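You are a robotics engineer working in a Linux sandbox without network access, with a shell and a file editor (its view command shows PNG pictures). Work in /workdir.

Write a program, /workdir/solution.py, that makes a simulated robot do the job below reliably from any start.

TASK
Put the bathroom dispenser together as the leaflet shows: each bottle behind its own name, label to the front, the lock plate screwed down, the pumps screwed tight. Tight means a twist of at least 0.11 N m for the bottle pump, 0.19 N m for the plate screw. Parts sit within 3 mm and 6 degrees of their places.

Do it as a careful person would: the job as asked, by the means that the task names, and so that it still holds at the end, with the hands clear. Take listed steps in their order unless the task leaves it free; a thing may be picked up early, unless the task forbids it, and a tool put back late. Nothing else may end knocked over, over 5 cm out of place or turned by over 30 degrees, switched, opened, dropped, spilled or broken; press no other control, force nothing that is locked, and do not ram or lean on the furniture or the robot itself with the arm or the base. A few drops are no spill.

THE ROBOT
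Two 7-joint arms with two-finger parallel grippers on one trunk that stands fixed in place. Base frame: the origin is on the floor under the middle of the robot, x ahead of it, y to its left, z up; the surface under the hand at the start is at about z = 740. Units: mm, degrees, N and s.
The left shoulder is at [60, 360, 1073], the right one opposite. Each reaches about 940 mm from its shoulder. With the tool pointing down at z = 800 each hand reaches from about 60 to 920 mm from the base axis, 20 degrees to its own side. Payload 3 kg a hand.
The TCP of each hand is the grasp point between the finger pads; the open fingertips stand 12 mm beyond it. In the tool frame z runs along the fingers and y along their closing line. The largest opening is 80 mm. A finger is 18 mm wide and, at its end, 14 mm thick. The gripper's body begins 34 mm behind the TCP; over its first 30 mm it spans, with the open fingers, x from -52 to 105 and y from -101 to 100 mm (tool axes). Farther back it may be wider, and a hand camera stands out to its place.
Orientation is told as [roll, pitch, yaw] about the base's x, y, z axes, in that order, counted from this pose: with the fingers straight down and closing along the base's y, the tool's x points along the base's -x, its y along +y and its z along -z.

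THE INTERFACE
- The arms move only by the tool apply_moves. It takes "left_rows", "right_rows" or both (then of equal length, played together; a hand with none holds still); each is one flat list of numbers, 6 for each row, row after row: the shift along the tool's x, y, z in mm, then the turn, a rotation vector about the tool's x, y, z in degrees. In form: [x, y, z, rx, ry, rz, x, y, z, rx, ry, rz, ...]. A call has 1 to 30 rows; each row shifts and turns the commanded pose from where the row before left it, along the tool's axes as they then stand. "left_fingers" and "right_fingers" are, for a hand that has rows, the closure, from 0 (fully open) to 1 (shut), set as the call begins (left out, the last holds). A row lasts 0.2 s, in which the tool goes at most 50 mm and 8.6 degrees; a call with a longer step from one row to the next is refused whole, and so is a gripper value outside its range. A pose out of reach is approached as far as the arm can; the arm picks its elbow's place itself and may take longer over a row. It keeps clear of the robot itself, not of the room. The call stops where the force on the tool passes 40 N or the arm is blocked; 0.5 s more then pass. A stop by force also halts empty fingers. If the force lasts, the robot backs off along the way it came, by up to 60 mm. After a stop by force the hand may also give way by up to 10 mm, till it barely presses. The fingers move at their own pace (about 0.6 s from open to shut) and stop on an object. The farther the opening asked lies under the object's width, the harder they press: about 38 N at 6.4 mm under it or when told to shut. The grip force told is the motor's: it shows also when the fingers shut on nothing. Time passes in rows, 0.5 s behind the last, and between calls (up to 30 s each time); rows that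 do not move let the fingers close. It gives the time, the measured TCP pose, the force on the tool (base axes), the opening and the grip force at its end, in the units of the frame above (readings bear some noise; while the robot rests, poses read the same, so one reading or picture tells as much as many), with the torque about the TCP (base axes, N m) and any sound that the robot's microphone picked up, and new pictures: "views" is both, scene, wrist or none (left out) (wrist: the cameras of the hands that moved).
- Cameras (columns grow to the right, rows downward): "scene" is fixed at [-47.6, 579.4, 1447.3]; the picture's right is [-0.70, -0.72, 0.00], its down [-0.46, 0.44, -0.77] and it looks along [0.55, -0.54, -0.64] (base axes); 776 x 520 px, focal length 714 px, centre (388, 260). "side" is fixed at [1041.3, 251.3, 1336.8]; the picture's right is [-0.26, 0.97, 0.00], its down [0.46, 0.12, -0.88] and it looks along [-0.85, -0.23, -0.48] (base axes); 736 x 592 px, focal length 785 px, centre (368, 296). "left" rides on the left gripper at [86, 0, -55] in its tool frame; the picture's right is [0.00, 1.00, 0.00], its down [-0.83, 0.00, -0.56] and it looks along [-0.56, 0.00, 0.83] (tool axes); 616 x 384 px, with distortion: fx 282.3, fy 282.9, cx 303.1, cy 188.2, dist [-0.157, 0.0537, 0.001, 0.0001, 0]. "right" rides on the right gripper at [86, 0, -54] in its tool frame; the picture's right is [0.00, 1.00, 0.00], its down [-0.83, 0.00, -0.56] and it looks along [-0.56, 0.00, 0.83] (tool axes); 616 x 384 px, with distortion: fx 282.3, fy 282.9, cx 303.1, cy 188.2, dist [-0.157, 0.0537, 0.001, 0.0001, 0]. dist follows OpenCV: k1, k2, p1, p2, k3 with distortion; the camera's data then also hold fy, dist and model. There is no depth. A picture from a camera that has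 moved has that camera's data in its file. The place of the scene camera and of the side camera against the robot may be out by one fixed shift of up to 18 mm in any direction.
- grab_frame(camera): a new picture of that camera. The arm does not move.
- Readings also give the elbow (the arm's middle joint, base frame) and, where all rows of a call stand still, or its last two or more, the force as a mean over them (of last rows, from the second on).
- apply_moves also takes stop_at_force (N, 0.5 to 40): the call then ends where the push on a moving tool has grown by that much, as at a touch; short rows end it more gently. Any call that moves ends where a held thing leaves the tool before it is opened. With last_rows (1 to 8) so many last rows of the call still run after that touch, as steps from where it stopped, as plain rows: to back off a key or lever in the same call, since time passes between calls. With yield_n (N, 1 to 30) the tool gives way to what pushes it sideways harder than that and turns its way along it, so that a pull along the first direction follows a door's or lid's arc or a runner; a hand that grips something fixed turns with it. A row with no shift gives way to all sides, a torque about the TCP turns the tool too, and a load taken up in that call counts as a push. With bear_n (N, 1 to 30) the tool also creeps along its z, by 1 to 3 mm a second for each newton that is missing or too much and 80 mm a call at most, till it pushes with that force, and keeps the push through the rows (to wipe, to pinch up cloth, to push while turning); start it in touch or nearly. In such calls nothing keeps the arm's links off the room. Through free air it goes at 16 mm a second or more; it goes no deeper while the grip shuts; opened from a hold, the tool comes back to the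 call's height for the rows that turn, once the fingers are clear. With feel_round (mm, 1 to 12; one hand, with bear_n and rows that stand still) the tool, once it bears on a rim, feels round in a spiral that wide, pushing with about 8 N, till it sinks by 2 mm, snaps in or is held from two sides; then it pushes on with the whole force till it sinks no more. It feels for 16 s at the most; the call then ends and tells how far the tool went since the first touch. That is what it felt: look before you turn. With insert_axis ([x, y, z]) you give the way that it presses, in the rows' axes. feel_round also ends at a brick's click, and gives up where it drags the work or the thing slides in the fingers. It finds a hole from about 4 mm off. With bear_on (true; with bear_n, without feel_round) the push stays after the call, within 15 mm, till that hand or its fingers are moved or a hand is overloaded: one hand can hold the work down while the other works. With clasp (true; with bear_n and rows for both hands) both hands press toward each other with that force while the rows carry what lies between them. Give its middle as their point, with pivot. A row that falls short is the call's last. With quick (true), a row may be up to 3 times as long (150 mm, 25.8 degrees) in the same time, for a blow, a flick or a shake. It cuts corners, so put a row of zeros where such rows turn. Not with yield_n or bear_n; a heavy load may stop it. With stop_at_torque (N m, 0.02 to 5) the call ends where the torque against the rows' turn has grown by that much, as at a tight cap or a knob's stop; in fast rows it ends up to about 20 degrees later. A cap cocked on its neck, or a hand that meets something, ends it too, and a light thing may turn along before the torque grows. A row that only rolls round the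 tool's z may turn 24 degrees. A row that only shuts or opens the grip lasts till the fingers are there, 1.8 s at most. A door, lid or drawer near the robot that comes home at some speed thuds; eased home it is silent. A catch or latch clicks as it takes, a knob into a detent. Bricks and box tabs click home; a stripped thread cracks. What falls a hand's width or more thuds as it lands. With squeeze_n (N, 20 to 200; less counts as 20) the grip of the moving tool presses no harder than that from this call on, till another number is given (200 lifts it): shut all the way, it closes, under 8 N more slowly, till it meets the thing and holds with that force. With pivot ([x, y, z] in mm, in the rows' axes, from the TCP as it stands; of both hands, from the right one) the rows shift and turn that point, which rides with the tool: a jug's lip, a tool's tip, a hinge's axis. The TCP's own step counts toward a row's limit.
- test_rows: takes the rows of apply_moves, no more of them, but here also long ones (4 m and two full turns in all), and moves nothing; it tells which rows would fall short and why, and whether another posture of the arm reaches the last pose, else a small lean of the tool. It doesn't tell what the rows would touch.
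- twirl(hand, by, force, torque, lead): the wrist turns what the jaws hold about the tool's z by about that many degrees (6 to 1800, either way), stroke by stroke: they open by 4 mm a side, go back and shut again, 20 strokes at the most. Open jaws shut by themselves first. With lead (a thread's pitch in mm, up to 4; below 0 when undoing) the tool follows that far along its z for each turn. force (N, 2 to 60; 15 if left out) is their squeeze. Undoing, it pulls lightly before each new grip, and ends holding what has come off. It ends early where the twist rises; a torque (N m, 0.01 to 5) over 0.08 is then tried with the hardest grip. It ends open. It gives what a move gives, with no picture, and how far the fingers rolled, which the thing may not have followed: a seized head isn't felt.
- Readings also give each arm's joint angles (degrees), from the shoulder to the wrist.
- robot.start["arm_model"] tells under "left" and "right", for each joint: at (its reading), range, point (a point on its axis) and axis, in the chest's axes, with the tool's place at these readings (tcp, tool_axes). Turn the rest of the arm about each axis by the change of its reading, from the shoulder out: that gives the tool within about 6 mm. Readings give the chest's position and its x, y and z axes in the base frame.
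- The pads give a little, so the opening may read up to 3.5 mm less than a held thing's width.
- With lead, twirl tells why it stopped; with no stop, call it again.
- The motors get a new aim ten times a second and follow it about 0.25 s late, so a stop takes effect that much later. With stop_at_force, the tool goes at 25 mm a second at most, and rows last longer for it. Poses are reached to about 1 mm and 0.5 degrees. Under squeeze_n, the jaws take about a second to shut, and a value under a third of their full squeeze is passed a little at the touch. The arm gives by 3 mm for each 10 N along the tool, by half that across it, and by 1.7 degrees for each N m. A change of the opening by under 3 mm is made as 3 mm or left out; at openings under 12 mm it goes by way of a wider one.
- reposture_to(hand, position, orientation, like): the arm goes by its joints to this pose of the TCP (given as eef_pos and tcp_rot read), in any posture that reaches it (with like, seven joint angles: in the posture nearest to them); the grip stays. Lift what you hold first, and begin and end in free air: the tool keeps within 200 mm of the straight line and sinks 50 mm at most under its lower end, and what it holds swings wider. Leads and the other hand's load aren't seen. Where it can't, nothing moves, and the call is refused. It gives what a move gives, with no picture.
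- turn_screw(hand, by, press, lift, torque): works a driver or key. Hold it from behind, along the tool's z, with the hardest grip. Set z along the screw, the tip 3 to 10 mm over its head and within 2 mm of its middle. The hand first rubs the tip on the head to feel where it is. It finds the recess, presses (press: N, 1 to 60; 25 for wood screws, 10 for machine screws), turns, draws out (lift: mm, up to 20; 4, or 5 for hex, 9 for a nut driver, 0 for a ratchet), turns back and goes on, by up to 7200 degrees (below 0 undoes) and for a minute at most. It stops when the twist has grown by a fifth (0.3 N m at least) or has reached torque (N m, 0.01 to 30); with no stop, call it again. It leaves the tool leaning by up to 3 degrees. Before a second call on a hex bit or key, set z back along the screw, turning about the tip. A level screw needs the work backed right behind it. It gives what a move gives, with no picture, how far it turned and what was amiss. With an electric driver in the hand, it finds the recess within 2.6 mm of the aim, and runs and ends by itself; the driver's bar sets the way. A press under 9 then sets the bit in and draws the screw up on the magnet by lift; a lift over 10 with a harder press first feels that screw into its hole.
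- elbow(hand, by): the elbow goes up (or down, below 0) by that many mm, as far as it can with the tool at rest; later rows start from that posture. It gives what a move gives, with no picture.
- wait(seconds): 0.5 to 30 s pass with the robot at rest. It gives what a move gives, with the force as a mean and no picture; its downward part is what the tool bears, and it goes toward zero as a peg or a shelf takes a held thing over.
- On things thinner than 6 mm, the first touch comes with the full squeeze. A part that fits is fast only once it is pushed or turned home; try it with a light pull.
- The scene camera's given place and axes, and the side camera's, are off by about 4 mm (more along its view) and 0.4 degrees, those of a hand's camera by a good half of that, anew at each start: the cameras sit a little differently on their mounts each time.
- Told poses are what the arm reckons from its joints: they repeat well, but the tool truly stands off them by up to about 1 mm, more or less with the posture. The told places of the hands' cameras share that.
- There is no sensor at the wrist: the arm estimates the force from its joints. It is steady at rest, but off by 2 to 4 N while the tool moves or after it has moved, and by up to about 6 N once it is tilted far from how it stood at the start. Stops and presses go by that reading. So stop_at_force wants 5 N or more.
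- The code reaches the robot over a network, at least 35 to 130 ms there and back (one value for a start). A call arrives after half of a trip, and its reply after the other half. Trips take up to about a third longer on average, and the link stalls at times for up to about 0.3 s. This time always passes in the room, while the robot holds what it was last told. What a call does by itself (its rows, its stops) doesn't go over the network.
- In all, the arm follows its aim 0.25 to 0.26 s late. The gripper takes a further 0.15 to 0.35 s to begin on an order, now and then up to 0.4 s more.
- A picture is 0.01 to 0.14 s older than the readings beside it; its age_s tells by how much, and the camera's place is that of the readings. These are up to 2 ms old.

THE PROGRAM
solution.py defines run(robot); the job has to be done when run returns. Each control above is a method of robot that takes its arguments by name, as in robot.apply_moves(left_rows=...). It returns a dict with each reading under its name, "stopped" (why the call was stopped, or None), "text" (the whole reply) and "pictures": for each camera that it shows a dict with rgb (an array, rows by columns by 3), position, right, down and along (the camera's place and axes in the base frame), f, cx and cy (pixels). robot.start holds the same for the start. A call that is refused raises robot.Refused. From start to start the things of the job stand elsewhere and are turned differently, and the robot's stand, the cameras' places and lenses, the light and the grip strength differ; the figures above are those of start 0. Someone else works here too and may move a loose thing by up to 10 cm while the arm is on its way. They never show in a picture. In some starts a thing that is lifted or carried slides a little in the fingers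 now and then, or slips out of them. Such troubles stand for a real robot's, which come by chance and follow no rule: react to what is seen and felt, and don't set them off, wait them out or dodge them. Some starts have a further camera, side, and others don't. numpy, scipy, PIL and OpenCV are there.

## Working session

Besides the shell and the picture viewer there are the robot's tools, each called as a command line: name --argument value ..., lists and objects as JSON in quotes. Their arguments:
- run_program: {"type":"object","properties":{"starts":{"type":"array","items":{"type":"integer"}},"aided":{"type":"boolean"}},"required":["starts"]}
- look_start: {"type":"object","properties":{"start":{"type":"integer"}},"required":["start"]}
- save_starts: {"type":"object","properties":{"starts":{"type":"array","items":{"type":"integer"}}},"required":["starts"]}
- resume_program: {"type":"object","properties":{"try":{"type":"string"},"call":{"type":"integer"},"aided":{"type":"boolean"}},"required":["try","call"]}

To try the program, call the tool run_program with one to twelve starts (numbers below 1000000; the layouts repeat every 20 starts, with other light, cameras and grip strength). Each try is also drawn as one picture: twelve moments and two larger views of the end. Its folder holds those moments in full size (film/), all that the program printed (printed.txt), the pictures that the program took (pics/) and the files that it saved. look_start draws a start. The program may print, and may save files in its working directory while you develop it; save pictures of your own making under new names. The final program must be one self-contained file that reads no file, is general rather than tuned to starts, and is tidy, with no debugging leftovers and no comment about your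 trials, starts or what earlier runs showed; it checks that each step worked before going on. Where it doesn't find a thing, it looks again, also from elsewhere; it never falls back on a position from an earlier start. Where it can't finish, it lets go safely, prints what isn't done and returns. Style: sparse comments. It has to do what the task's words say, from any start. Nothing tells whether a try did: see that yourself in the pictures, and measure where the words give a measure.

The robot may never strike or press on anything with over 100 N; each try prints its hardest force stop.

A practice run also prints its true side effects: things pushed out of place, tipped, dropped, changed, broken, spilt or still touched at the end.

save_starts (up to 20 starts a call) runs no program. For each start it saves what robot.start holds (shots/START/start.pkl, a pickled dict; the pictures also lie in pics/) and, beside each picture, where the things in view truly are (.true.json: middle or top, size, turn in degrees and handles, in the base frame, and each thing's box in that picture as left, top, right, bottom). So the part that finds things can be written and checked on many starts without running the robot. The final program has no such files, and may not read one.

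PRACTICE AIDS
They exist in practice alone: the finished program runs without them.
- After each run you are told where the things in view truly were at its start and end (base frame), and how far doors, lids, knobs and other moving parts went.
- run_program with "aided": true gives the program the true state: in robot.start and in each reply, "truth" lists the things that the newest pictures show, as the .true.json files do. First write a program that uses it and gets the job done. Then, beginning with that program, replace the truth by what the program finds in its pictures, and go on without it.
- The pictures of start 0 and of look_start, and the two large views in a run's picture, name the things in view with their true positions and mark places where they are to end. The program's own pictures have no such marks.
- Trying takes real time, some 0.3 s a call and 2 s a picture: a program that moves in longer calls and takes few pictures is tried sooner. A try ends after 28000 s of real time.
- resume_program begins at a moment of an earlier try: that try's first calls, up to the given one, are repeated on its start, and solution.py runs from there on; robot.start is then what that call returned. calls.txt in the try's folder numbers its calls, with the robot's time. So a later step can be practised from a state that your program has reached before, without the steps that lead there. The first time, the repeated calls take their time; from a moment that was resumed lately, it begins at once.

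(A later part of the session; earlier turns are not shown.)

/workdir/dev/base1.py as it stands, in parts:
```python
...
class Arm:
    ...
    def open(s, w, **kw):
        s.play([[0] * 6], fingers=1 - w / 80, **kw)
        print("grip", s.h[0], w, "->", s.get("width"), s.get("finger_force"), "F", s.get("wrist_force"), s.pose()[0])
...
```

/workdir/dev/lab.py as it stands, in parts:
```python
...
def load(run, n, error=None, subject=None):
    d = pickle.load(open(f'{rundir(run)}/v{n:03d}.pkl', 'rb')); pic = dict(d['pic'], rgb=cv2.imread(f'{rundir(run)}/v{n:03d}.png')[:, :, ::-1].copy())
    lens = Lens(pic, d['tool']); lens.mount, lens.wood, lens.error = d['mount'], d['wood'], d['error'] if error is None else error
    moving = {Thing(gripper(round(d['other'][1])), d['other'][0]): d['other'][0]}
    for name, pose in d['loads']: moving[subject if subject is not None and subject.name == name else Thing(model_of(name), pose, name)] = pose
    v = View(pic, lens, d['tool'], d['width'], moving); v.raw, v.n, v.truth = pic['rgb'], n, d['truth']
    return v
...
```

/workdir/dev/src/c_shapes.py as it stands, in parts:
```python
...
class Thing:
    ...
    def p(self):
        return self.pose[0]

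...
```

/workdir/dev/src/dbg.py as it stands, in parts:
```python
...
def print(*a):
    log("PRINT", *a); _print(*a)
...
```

```bash
cd /workdir; ls runs/034_start42 | grep -v '^v[0-9]' | tr '\n' ' '; echo; tail -32 runs/034_start42/log.txt | cut -c1-200
```

```text
calls.txt film film.png fits.pkl log.txt pics printed.txt solution.py state000.pkl state038.pkl state072.pkl state110.pkl state123.pkl state154.pkl state161.pkl 
 264   fit neck       m1.00 v46 [ 463.4 -101.2  895.7] yaw 0.0 tilt 0.0 d [-0.  -0.4  0. ] 0.0  
 264   fit neck       m1.00 v46 [ 462.8 -170.6  895.7] yaw 0.0 tilt 0.0 d [-0.4  0.2  0. ] 0.0  
 264   necks [  0.1  69.5 146. ] [ -0.   -0.4 146. ] [ -0.4 -69.8 146. ]
 264 # hover   call 158
 272    >> stopped in row 5 (right hand): the held thing left the tool; the commanded pose is now the measured one
 272 PRINT Could not lay the lock plate: the right arm was stopped: stopped in row 5 (right hand): the held thing left the tool; the commanded pose is now the measured one.
 272 ===== lay the lock plate call 161
 278 # find holder call 167
 283  view 47 right [ 447.1 -104.2  930.6] [0.1, -0.3, 0.1] q [ 14  -1  20 144   1  37  33] elb [ 121 -316 1391]
 283   fit holder     m0.64 v47 [463.6 -99.5 749.7] yaw -0.3 tilt 0.0 d [0.2 1.3 0. ] 0.1  | err   0.6   0.5   1.7 tyaw 0 tilt 0
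 283 # lay_plate call 170
 283 # find holder call 170
 284  view 48 right [ 447.5 -103.2  929.6] [-0.1, 0.2, 0.1] q [ 14  -1  20 143   1  38  33] elb [ 124 -316 1390]
 284   fit holder     m0.68 v48 [463.5 -99.9 749.7] yaw -0.4 tilt 0.0 d [-0.1 -0.4  0. ] 0.0  | err   0.5   0.1   1.7 tyaw 0 tilt 0
 284 Traceback (most recent call last):
  File "solution.py", line 2011, in run
    job.assemble()
    ~~~~~~~~~~~~^^
  File "solution.py", line 1906, in assemble
    step()
    ~~~~^^
  File "solution.py", line 1964, in g
    r = f(self, *a, **k)
  File "solution.py", line 1601, in lay_plate
    hand, necks = self.plate.carrier, self.measure_tops()
                                      ~~~~~~~~~~~~~~~~~^^
  File "solution.py", line 1593, in measure_tops
    hand = self.plate.carrier.other
           ^^^^^^^^^^^^^^^^^^^^^^^^
AttributeError: 'NoneType' object has no attribute 'other'

 284 PRINT Not done: take the lock plate 13
```

```bash
cd /workdir; for s in 41 43 45 56 46 42; do echo "== $s"; grep -n -B3 "PRINT" runs/034_start$s/log.txt | cut -c1-190 | head -40; done
```

```text
== 41
== 43
442- 824 # hand_over screwdriver  call 342
443- 833  view 77 left [ 476.4   74.1 1073. ] [3.7, 53.9, 94.9] q [ 13 -13   9 141  72  54  68] elb [  67  345 1399]
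444- 833   fit screwdrive m0.45 v77 [ 478.9 -105.3 1051.4] yaw 92.9 tilt 125.8 d [-3.5  0.9  3.6] 0.5 HELD | err   3.7  -0.7   0.7 tyaw -172 tilt 33
445: 833 PRINT Could not put the screwdriver back: the screwdriver is not where it was.
--
599-1110   fit pump       m0.04 v113,114,115 [218.2 306.9 765.9] yaw -120.2 tilt 88.9 d [-1.  -1.2 -0.3] 1.4  | err -212.9 458.0 -97.7 tyaw -1 tilt 0
600-1110   fit pump       m0.12 v113,114,115 [227.  289.1 766.2] yaw 107.7 tilt 89.6 d [ 7.7 -2.3 -0. ] 9.6  | err -211.1 373.4 -95.9 tyaw -1 tilt 0
601-1110   fit pump       m0.05 v113,114,115 [218.7 292.8 765.9] yaw -119.6 tilt 88.9 d [-0.5 -2.8 -0.3] 1.2  | err -212.7 444.2 -97.6 tyaw -1 tilt 0
602:1110 PRINT Could not put a pump on the shower gel bottle: the pump was not found.
== 45
145- 152   sink -> False l [385.9 277.  854.1] [0.0, 0.1, -65.5] F [2.2, 0.0, 1.3] Tz 0.19 w 66.1
146- 154   close_on -> None l [385.8 277.  854.1] [0.0, 0.1, -65.5] F [2.3, 0.1, 1.3] Tz 0.2 w 50.2
147- 155    >> stopped in row 3 (left hand): the held thing left the tool; the commanded pose is now the measured one
148: 155 PRINT Could not seat the shampoo bottle: the left arm was stopped: stopped in row 3 (left hand): the held thing left the tool; the commanded pose is now the measured one.
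== 56
267- 320   sink -> False r [378.6  34.7 778.8] [0.1, 0.0, -0.1] F [-0.6, -0.4, 0.0] Tz 0.04 w 19.6
268- 321   close_on -> None r [378.7  34.6 778.6] [0.0, 0.0, -0.1] F [-0.2, -0.6, 0.0] Tz 0.04 w 7.9
269- 323    >> stopped in row 3 (right hand): the held thing left the tool; the commanded pose is now the measured one
270: 323 PRINT Could not put in the right screw: the right arm was stopped: stopped in row 3 (right hand): the held thing left the tool; the commanded pose is now the measured one.
--
319- 397    >> stopped in row 4 (right hand): the force on the tool changed by as much as was asked; the commanded pose now lies on the row's lin
320- 397   sink -> True r [ 561.6 -172.7  895.8] [0.3, -1.0, 0.3] F [3.8, -0.7, -1.7] Tz 0.02 w 7.7
321- 397   lower -> 1.4 r [ 561.6 -172.7  895.8] [0.3, -1.0, 0.3] F [3.8, -0.7, -1.7] Tz 0.02 w 7.7
322: 397 PRINT Could not put in the right screw: the screw stays 1 mm above its place.
--
357- 446    >> stopped in row 4 (right hand): the force on the tool changed by as much as was asked; the commanded pose now lies on the row's lin
358- 446   sink -> True r [ 558.9 -177.3  896.2] [0.0, -0.1, -0.3] F [1.8, -1.1, -0.9] Tz 0.01 w 7.7
359- 446   lower -> 1.9 r [ 558.9 -177.3  896.2] [0.0, -0.1, -0.3] F [1.8, -1.1, -0.9] Tz 0.01 w 7.7
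360: 446 PRINT Could not put in the right screw: the screw stays 2 mm above its place.
--
482- 879   close_on -> None r [ 379.  -100.8  765.5] [0.1, -20.0, 89.9] F [-1.2, -1.4, 0.2] Tz -0.03 w 26.6
483- 882    >> heard: thud
484- 882    >> stopped in row 5 (right hand): the held thing left the tool; the commanded pose is now the measured one
485: 882 PRINT Could not tighten the right screw: the right arm was stopped: stopped in row 5 (right hand): the held thing left the tool; the commanded pose is now the measured one.
== 46
104-  93   sink -> False l [468.1 255.3 853.5] [0.0, 0.2, -89.4] F [0.0, 0.2, 2.4] Tz -0.04 w 66.0
105-  95   close_on -> None l [468.1 255.3 853.5] [0.0, 0.2, -89.4] F [0.0, -0.1, 2.5] Tz -0.03 w 50.1
106-  98    >> stopped in row 5 (left hand): the held thing left the tool; the commanded pose is now the measured one
107:  98 PRINT Could not seat the lotion bottle: the left arm was stopped: stopped in row 5 (left hand): the held thing left the tool; the commanded pose is now the measured one.
--
126- 125   fit lotion bot m0.93 v27 [493.8 254.4 775.2] yaw 1.1 tilt 90.4 d [ 0.1  0.  -0.1] 0.2  | err  -0.2  -0.3  -0.3 tyaw 1 tilt 90
127- 125   plan lotion bottle None 0.0s
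128- 125   plan lotion bottle None 0.0s
129: 125 PRINT Could not seat the lotion bottle: no hand can get at the lotion bottle.
--
141- 141   fit lotion bot m1.00 v30 [493.6 254.6 776.5] yaw 1.1 tilt 91.2 d [0.  0.1 0.4] 0.3  | err  -0.4  -0.2   0.1 tyaw 1 tilt 90
142- 141   plan lotion bottle None 0.0s
143- 141   plan lotion bottle None 0.0s
144: 141 PRINT Could not seat the lotion bottle: no hand can get at the lotion bottle.
--
156- 157   fit lotion bot m1.00 v33 [493.7 254.1 775.9] yaw 1.2 tilt 90.6 d [-0.1 -0.  -0.2] 0.1  | err  -0.3  -0.5   0.3 tyaw 1 tilt 90
157- 157   plan lotion bottle None 0.0s
158- 157   plan lotion bottle None 0.0s
159: 157 PRINT Could not seat the lotion bottle: no hand can get at the lotion bottle.
--
171- 173   fit lotion bot m1.00 v36 [493.6 254.2 776.1] yaw 1.2 tilt 90.4 d [-0.  0.  0.] 0.0  | err  -0.4  -0.4   0.6 tyaw 1 tilt 90
172- 173   plan lotion bottle None 0.0s
173- 173   plan lotion bottle None 0.0s
174: 173 PRINT Could not seat the lotion bottle: no hand can get at the lotion bottle.
--
186- 188   fit lotion bot m0.97 v39 [493.7 253.8 776.2] yaw 1.4 tilt 90.5 d [ 0.  -0.1  0. ] 0.1  | err  -0.3  -0.6   0.6 tyaw 1 tilt 90
187- 188   plan lotion bottle None 0.0s
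188- 188   plan lotion bottle None 0.0s
189: 188 PRINT Could not seat the lotion bottle: no hand can get at the lotion bottle.
190: 188 PRINT Not done: seat the lotion bottle 16
== 42
229- 264   necks [  0.1  69.5 146. ] [ -0.   -0.4 146. ] [ -0.4 -69.8 146. ]
230- 264 # hover   call 158
231- 272    >> stopped in row 5 (right hand): the held thing left the tool; the commanded pose is now the measured one
232: 272 PRINT Could not lay the lock plate: the right arm was stopped: stopped in row 5 (right hand): the held thing left the tool; the commanded pose is now the measured one.
--
255-           ^^^^^^^^^^^^^^^^^^^^^^^^
256-AttributeError: 'NoneType' object has no attribute 'other'
257-
258: 284 PRINT Not done: take the lock plate 13
```

```bash
cd /workdir; cat dev/show.py | head -50; ls runs/034_start42/film runs/034_start42/pics | head -30; sed -n 118,135p runs/034_start42/calls.txt | cut -c1-170; sed -n 155,165p runs/034_start42/calls.txt | cut -c1-170
```

```text
# show.py run view[:name] ... : overlays of the fits made on those views
exec(open('/workdir/dev/lab.py').read())
run=sys.argv[1]; F=fits(run); ims=[]; sc=float(os.environ.get('SC',1)); size=os.environ.get('SIZE'); gain=float(os.environ.get('GAIN',1))
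for a in sys.argv[2:]:
    n,_,name=a.partition(':'); n=int(n)
    fs=[f for f in F if n in f['views'] and name in f['name']]
    if not fs: ims.append(draw(load(run,n),[],sc=sc,text=str(n),gain=gain)); continue
    last={f['name']:f for f in fs}; ts=[]; 
    held=[f for f in last.values() if f['held']]
    T={k:Thing(model_of(k),f['after'],k) for k,f in last.items()}
    v=load(run,n,fs[-1]['error'],T[held[0]['name']] if held else None)
    o=[Thing(model_of(k),p,k) for k,p in fs[-1]['others'] if k not in T or (k in('screw','pump'))]
    t=T[fs[-1]['name']]
    at=t.at(*eval(os.environ['AT'])) if 'AT' in os.environ else t.middle
    ims.append(draw(v,list(T.values()) if not os.environ.get('RAW') else [],sc=sc,others=o,crop=at if size else None,size=size and tuple(map(int,size.split('x'))),text='%d %s'%(n,' '.join('%s %.2f'%(k[:6],f['match']) for k,f in last.items())),gain=gain))
grid(ims,int(os.environ.get('COLS',2)),'m1.png')
runs/034_start42/film:
00_0s.png
01_18s.png
02_38s.png
03_59s.png
04_81s.png
05_101s.png
06_125s.png
07_148s.png
08_175s.png
09_206s.png
10_243s.png
11_285s.png

runs/034_start42/pics:
000_left.json
000_left.png
000_right.json
000_right.png
000_scene.json
000_scene.png
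000_side.json
000_side.png
005_right.json
005_right.png
007_right.json
007_right.png
009_right.json
009_right.png
012_right.json
118 206.2 s apply_moves
119 207.0 s apply_moves
120 208.4 s apply_moves
121 210.0 s apply_moves
122 211.2 s apply_moves
123 212.7 s apply_moves
124 214.5 s apply_moves
125 217.6 s apply_moves
126 219.1 s apply_moves
127 220.1 s apply_moves
128 220.8 s apply_moves
129 225.6 s apply_moves
130 226.8 s apply_moves
131 227.6 s apply_moves
132 228.4 s apply_moves
133 229.1 s apply_moves
134 229.9 s apply_moves
135 232.7 s apply_moves
155 261.0 s apply_moves
156 261.8 s apply_moves
157 263.3 s apply_moves
158 264.1 s apply_moves
159 268.5 s apply_moves
160 270.4 s apply_moves
161 271.9 s apply_moves
162 273.1 s apply_moves
163 273.8 s apply_moves
164 275.0 s apply_moves
165 275.7 s apply_moves
```

View /workdir/runs/034_start42/film.png

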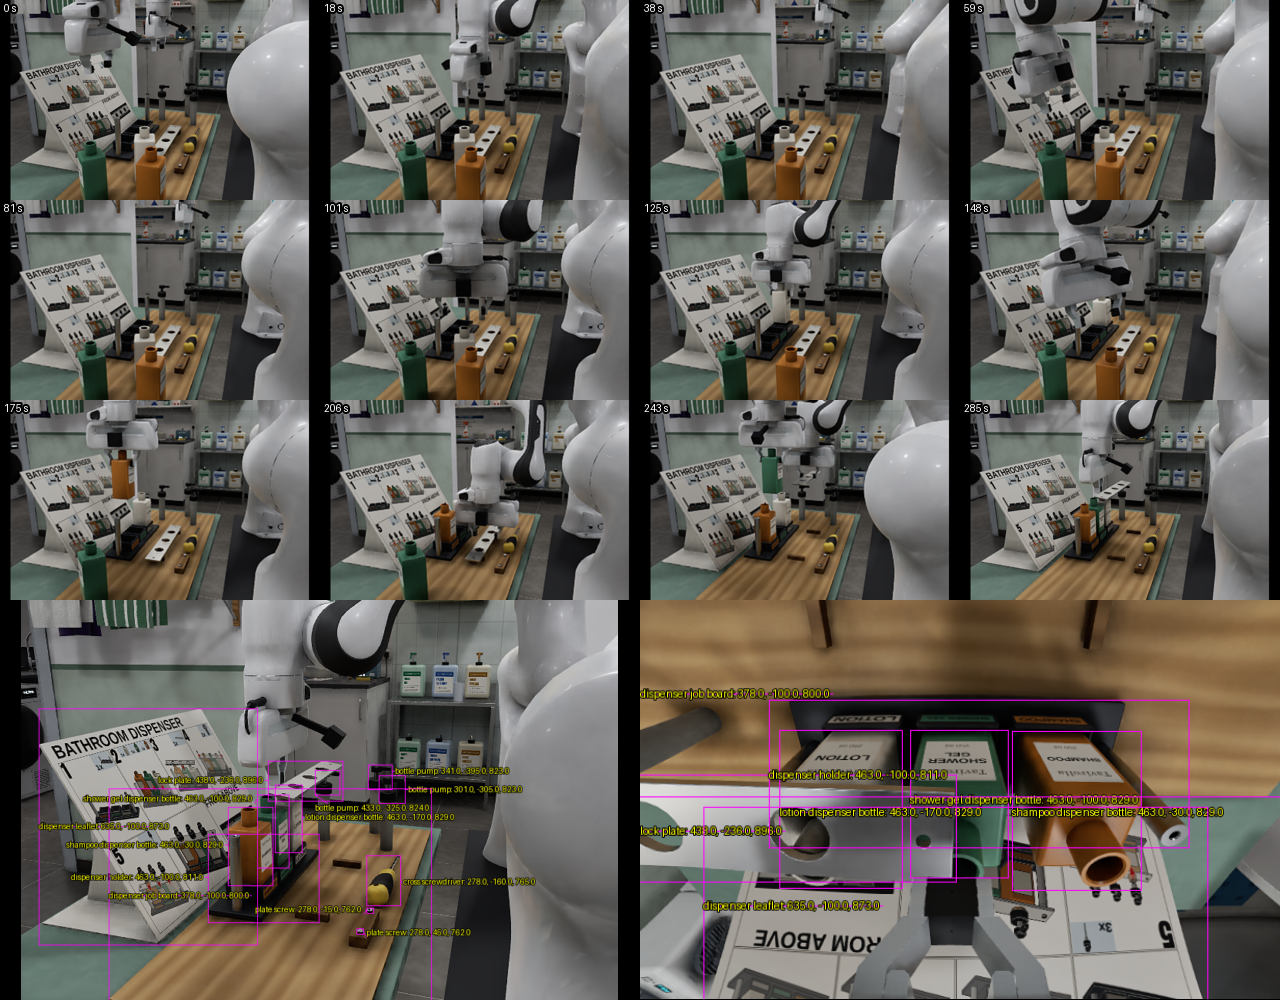

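```bash
cd /workdir; cat dev/lab.py | head -30; cat dev/mock.py; python3 -c "
import pickle,numpy as np
np.set_printoptions(precision=0,suppress=True)
d=pickle.load(open('dev/pumps.pkl','rb'))
for k,(b,s,l) in d.items(): print(k,np.array(b)[:2],len(s),[(p[0]-np.array([b[0],b[1],750]),round(np.degrees(np.arctan2(p[1][1,2],p[1][0,2])))) for p in l])
"
```

```text
# offline bench: loads the sources and the views and fits that a dev run saved
import os; os.environ['OMP_NUM_THREADS']='1'; os.environ['OPENBLAS_NUM_THREADS']='1'
import glob, pickle, sys, time
import numpy as np
np.set_printoptions(suppress=True, precision=2, linewidth=220)
SRC = sorted(glob.glob('/workdir/dev/src/[a-z]_*.py'))
exec(compile(''.join(open(f).read() for f in SRC), 'src', 'exec'), globals())
def model_of(name):
    if name.endswith(' bottle'): return BOTTLES[name[:-7]]
    return {'board': BOARD, 'stands': FIXTURES, 'leaflet': LEAFLET, 'holder': HOLDER, 'lock plate': PLATE, 'screwdriver': DRIVER, 'screw': SCREW, 'pump': PUMP, 'post': POST_TOP, 'neck': MOUTH, 'screw hole': HOLE}[name]
def rundir(r): return sorted(glob.glob(f'/workdir/runs/{r}*'))[-1] if '_' in str(r) else sorted(glob.glob(f'/workdir/runs/*_start{r}'))[-1]
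def fits(run):
    out = []
    with open(rundir(run) + '/fits.pkl', 'rb') as f:
        while True:
            try: out.append(pickle.load(f))
            except EOFError: return out
def load(run, n, error=None, subject=None):
    d = pickle.load(open(f'{rundir(run)}/v{n:03d}.pkl', 'rb')); pic = dict(d['pic'], rgb=cv2.imread(f'{rundir(run)}/v{n:03d}.png')[:, :, ::-1].copy())
    lens = Lens(pic, d['tool']); lens.mount, lens.wood, lens.error = d['mount'], d['wood'], d['error'] if error is None else error
    moving = {Thing(gripper(round(d['other'][1])), d['other'][0]): d['other'][0]}
    for name, pose in d['loads']: moving[subject if subject is not None and subject.name == name else Thing(model_of(name), pose, name)] = pose
    v = View(pic, lens, d['tool'], d['width'], moving); v.raw, v.n, v.truth = pic['rgb'], n, d['truth']
    return v
def replay(run, f, when='after'):
    t = Thing(model_of(f['name']), f[when], f['name'])
    return t, [load(run, n, f['error'], t if f['held'] else None) for n in f['views']], [Thing(model_of(n), p, n) for n, p in f['others']]
def grid(ims, cols, out, sc=1):
    H = max(i.shape[0] for i in ims); W = max(i.shape[1] for i in ims); rows = (len(ims) + cols - 1) // cols
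    M = np.zeros((rows * (H + 2), cols * (W + 2), 3), np.uint8)
# dry run without physics or pictures: checks reach and clearance of the planned moves
exec(open('/workdir/dev/lab.py').read())
import json, traceback
CENTRES={0:(428,50),1:(428,-100),2:(378,-100),3:(378,-50),4:(378,0),5:(478,0),6:(478,50),7:(428,-100),8:(478,-50),9:(528,-100),10:(428,-50),11:(478,-100),12:(428,-100),13:(478,-100),14:(478,-150),15:(478,0),16:(478,-50),17:(578,0),18:(528,-150),19:(528,-150)}
def log(*a): pass
def st(*a): pass
def checkpoint(*a): pass
def vs_truth(t): return ''
NOTES=[]; CUR=dict(step='')
class Mock:
    class Refused(Exception): pass
    def __init__(s,n):
        s.start=pickle.load(open(f'/workdir/shots/{n}/start.pkl','rb')); s.now=dict(s.start); s.job=None; s.width={}; s.strokes=0; s.seen={}
    def note(s,key,value):
        key=(CUR['step'],key)
        if value<s.seen.get(key,(1e9,))[0]: s.seen[key]=(value,)
    def reposture_to(s,hand,position,orientation,like):
        s.now.update({hand+'_eef_pos':position,hand+'_tcp_rot':orientation,hand+'_joint angles':like,'stopped':None}); return dict(s.now)
    def twirl(s,hand,by,force,lead):
        p=s.now[hand+'_eef_pos']; s.now[hand+'_eef_pos']=[p[0],p[1],p[2]-lead*by/360]; return dict(s.now)
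    def apply_moves(s,**a):
        h=s.job.left if 'left_rows' in a else s.job.right; n=h.name; rows=np.reshape(a[n+'_rows'],(-1,6)); p,R=h.pose; pivot=vec(*a.get('pivot',(0,0,0)))
        q=np.array([s.now[n+'_joint angles']]); text=''
        if n+'_fingers' in a: s.now[n+'_width']=80*(1-a[n+'_fingers']) if a[n+'_fingers']<1 else s.width.get(n,0)
        obs=[(t,Obstacles([t],-1e9)) for t in s.job.scene.resting()]+[(Thing(None,None,'floor'),Obstacles([],s.job.scene.floor))]
        other=Obstacles([h.other.body],-1e9)
        for r in rows:
            if not r.any(): continue
            if norm(r[:3])>50 or (norm(r[3:])>8.6 and (norm(r[3:5])>0 or abs(r[5])>24)): raise s.Refused('row too long %s'%r)
            T=R@spin(r[3:]); p,R=p+R@(r[:3]+pivot)-T@pivot,T
            seed=np.array([h.seed(p,R)]); seed[0,6]=h.wrist_angle(p,R,q[0,6])
            Q,room,elb=h.chain.solve(np.array([p,p]),np.array([R,R]),np.vstack([seed,q]),15)
            k=0 if room[0]>5 and abs(Q[0]-q[0]).max()<40 else 1 if room[1]>=0 else 0
            q=Q[k:k+1]
            if 'bear_n' in a and 'pivot' not in a: p=p-Z*r[5]/120
            if room.max()<2: s.note(n+' reach',room.max())
            for part in h.parts((p,R)):
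                for t,o in obs:
                    if t.name=='floor' or norm(t.middle-part.p)<420:
                        g=o.clearance(part.model,part.pose) if part.model is not (h.load and h.load.model) or 'stop_at_force' not in a else 9
                        if g<0 and t is not CUR.get('target'): s.note('%s %s hits %s'%(n,'load' if h.load and part.model is h.load.model else 'hand',t.name),g)
            g=other.clearance(gripper(round(h.width)),(p,R))
            if g<25: s.note('hands near',g)
        stopped=None
        if 'stop_at_torque' in a: s.strokes+=1; stopped='torque' if s.strokes%2==0 and 'pivot' in a else None
        s.now.update({n+'_eef_pos':p.tolist(),n+'_tcp_rot':Rotation.from_matrix(R@DOWN).as_euler('xyz',degrees=True).tolist(),n+'_joint angles':q[0].tolist(),'stopped':stopped,'text':text,n+'_torque':[0,0,0.5*('bear_n' in a)]})
        return dict(s.now)
Hand.view=lambda self: Sight(self.lens,self.pose,self.width,self.in_the_way(self.pose))
def _refit(self,t,v): t.match=1; return 1
Scene.refit=_refit
centre_of=lambda m,g,v,n: g
Finder.faces=lambda self,b,v:{0:1}
def fit(t,*a,**k): t.match=1; return 1
Job.say=lambda *a:None
def _rn(self,pump):
    hand,views=self.looker(pump.p),[]
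    for _ in range(2): views.append(hand.look_at(ring(pump.at(0, 0, 25), 28), pump, views, distances=(180,), pitches=(12, 5)))
    return 20
Finder.read_nozzle=_rn
Job.gauge_bit=lambda *a:None
_close=Hand.close_on
def _c(self,t,g): self.link.robot.width[self.name]=g.width; return _close(self,t,g)
Hand.close_on=_c
_lower=Hand.lower
def _l(self,pose,*a):
    self.sink(self.holding_at(pose)); return 0.0
Hand.lower=_l
for name in 'seat_bottle take_plate lay_plate start_screw take_driver return_driver tighten_screw set_pump tighten_pump hand_over'.split():
    def w(f,name=name):
        def g(self,*a):
            old=CUR['step']; CUR['step']=name
            r=f(self,*a); CUR['step']=old; return r
        return g
    if hasattr(Job,name): setattr(Job,name,w(getattr(Job,name)))
_take=Mover.take
def _t(self,t,plan):
    CUR['target']=t
    if plan: NOTES.append('%s:%s%.1f'%(t.name[:6],plan.hand.name[0],plan.cost))
    return _take(self,t,plan)
Mover.take=_t
def setup(n,rng):
    m=Mock(n); job=Job(Link(m)); m.job=job; B=vec(*CENTRES[n],750); T={}
    for f in glob.glob(f'/workdir/shots/{n}/pics/*.true.json'):
        J=json.load(open(f))
        for t in (J if isinstance(J,list) else J['things']): T[t['name'],tuple(t['centre'])]=t
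    def survey():
        for h in job.hands: h.park()
        job.board.pose=upright(B); job.holder.pose=upright(B+(85,0,0)); job.plate.pose=upright(B+(-20,0,12)); job.driver.pose=(B+(-100,42,16.8),spin(Z*-90)@spin(Y*92.8))
        for b,at,y in zip(job.bottles,((-75,300),(70,290),(-10,205)),POCKETS):
            t=[t for (k,_),t in T.items() if k.startswith(b.name[:5]) and 'bottle' in k]
            b.pose=upright(at_height(t[0]['centre'],750) if t else B+(*at,0),(t[0]['yaw']+90 if t and not os.environ.get('RND') else rng.uniform(0,360))); job.pocket[b]=y; job.labelled.add(b)
        ly=[t for (k,_),t in T.items() if 'screw' in k and 'driver' not in k and t['tilt']>30]
        for s,at in zip(job.screws,SCREW_HOLES): s.pose=upright(B+(*at,20)); s.pass_to(job.board)
        for s,t in zip(job.screws[::-1],ly): s.carrier=None; s.pose=(at_height(t['centre'],755.2),spin(Z*rng.uniform(0,360))@spin(Y*78))
        for s,at in zip(job.pumps,STANDS): s.pose=upright(B+(*at,113)); s.pass_to(job.board)
        for t in job.scene.things+[job.board]: t.found=True
    job.survey=survey
    return m,job
if __name__=='__main__':
  for n in map(int,sys.argv[1:]):
    m,job=setup(n,np.random.default_rng(n+int(os.environ.get('RND',0)))); NOTES.clear(); t0=time.time()
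    try: job.assemble()
    except Exception as e: print('   EXC',traceback.format_exc()[-400:] if not isinstance(e,Trouble) else e)
    print('L%d %s %.0fs'%(n,CENTRES[n],time.time()-t0),' '.join(NOTES))
    print('    ','; '.join('%s: %s %.0f'%(*k,v[0]) for k,v in m.seen.items()),flush=True)
/workdir/runs/017_start20 [428.  50.] 1 [(array([  -5., -264.,   17.]), -27), (array([  35., -206.,   17.]), -155)]
/workdir/runs/018_start21 [ 428. -100.] 3 []
/workdir/runs/017_start22 [ 378. -100.] 3 []
/workdir/runs/017_start24 [378.   0.] 2 [(array([ -72., -268.,   16.]), -169)]
/workdir/runs/018_start27 [ 428. -100.] 2 [(array([   6., -270.,   16.]), -31)]
/workdir/runs/018_start28 [478. -50.] 2 [(array([ -24., -234.,   16.]), 104)]
/workdir/runs/017_start29 [ 528. -100.] 2 [(array([-151., -247.,   19.]), 95)]
/workdir/runs/017_start30 [428. -50.] 2 [(array([ -72., -257.,   15.]), 176)]
/workdir/runs/018_start31 [ 478. -100.] 2 [(array([  25., -272.,   16.]), 0)]
/workdir/runs/018_start32 [ 428. -100.] 2 [(array([ -71., -256.,   16.]), 165)]
/workdir/runs/018_start33 [ 478. -100.] 2 [(array([ -52., -264.,   15.]), -165)]
/workdir/runs/018_start34 [ 478. -150.] 2 [(array([-101., -169.,   16.]), -90)]
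/workdir/runs/018_start35 [478.   0.] 3 []
/workdir/runs/017_start37 [578.   0.] 3 []
/workdir/runs/018_start38 [ 528. -150.] 2 [(array([  12., -238.,   16.]), 18)]
/workdir/runs/018_start39 [ 528. -150.] 2 [(array([   9., -262.,   16.]), -6)]
```

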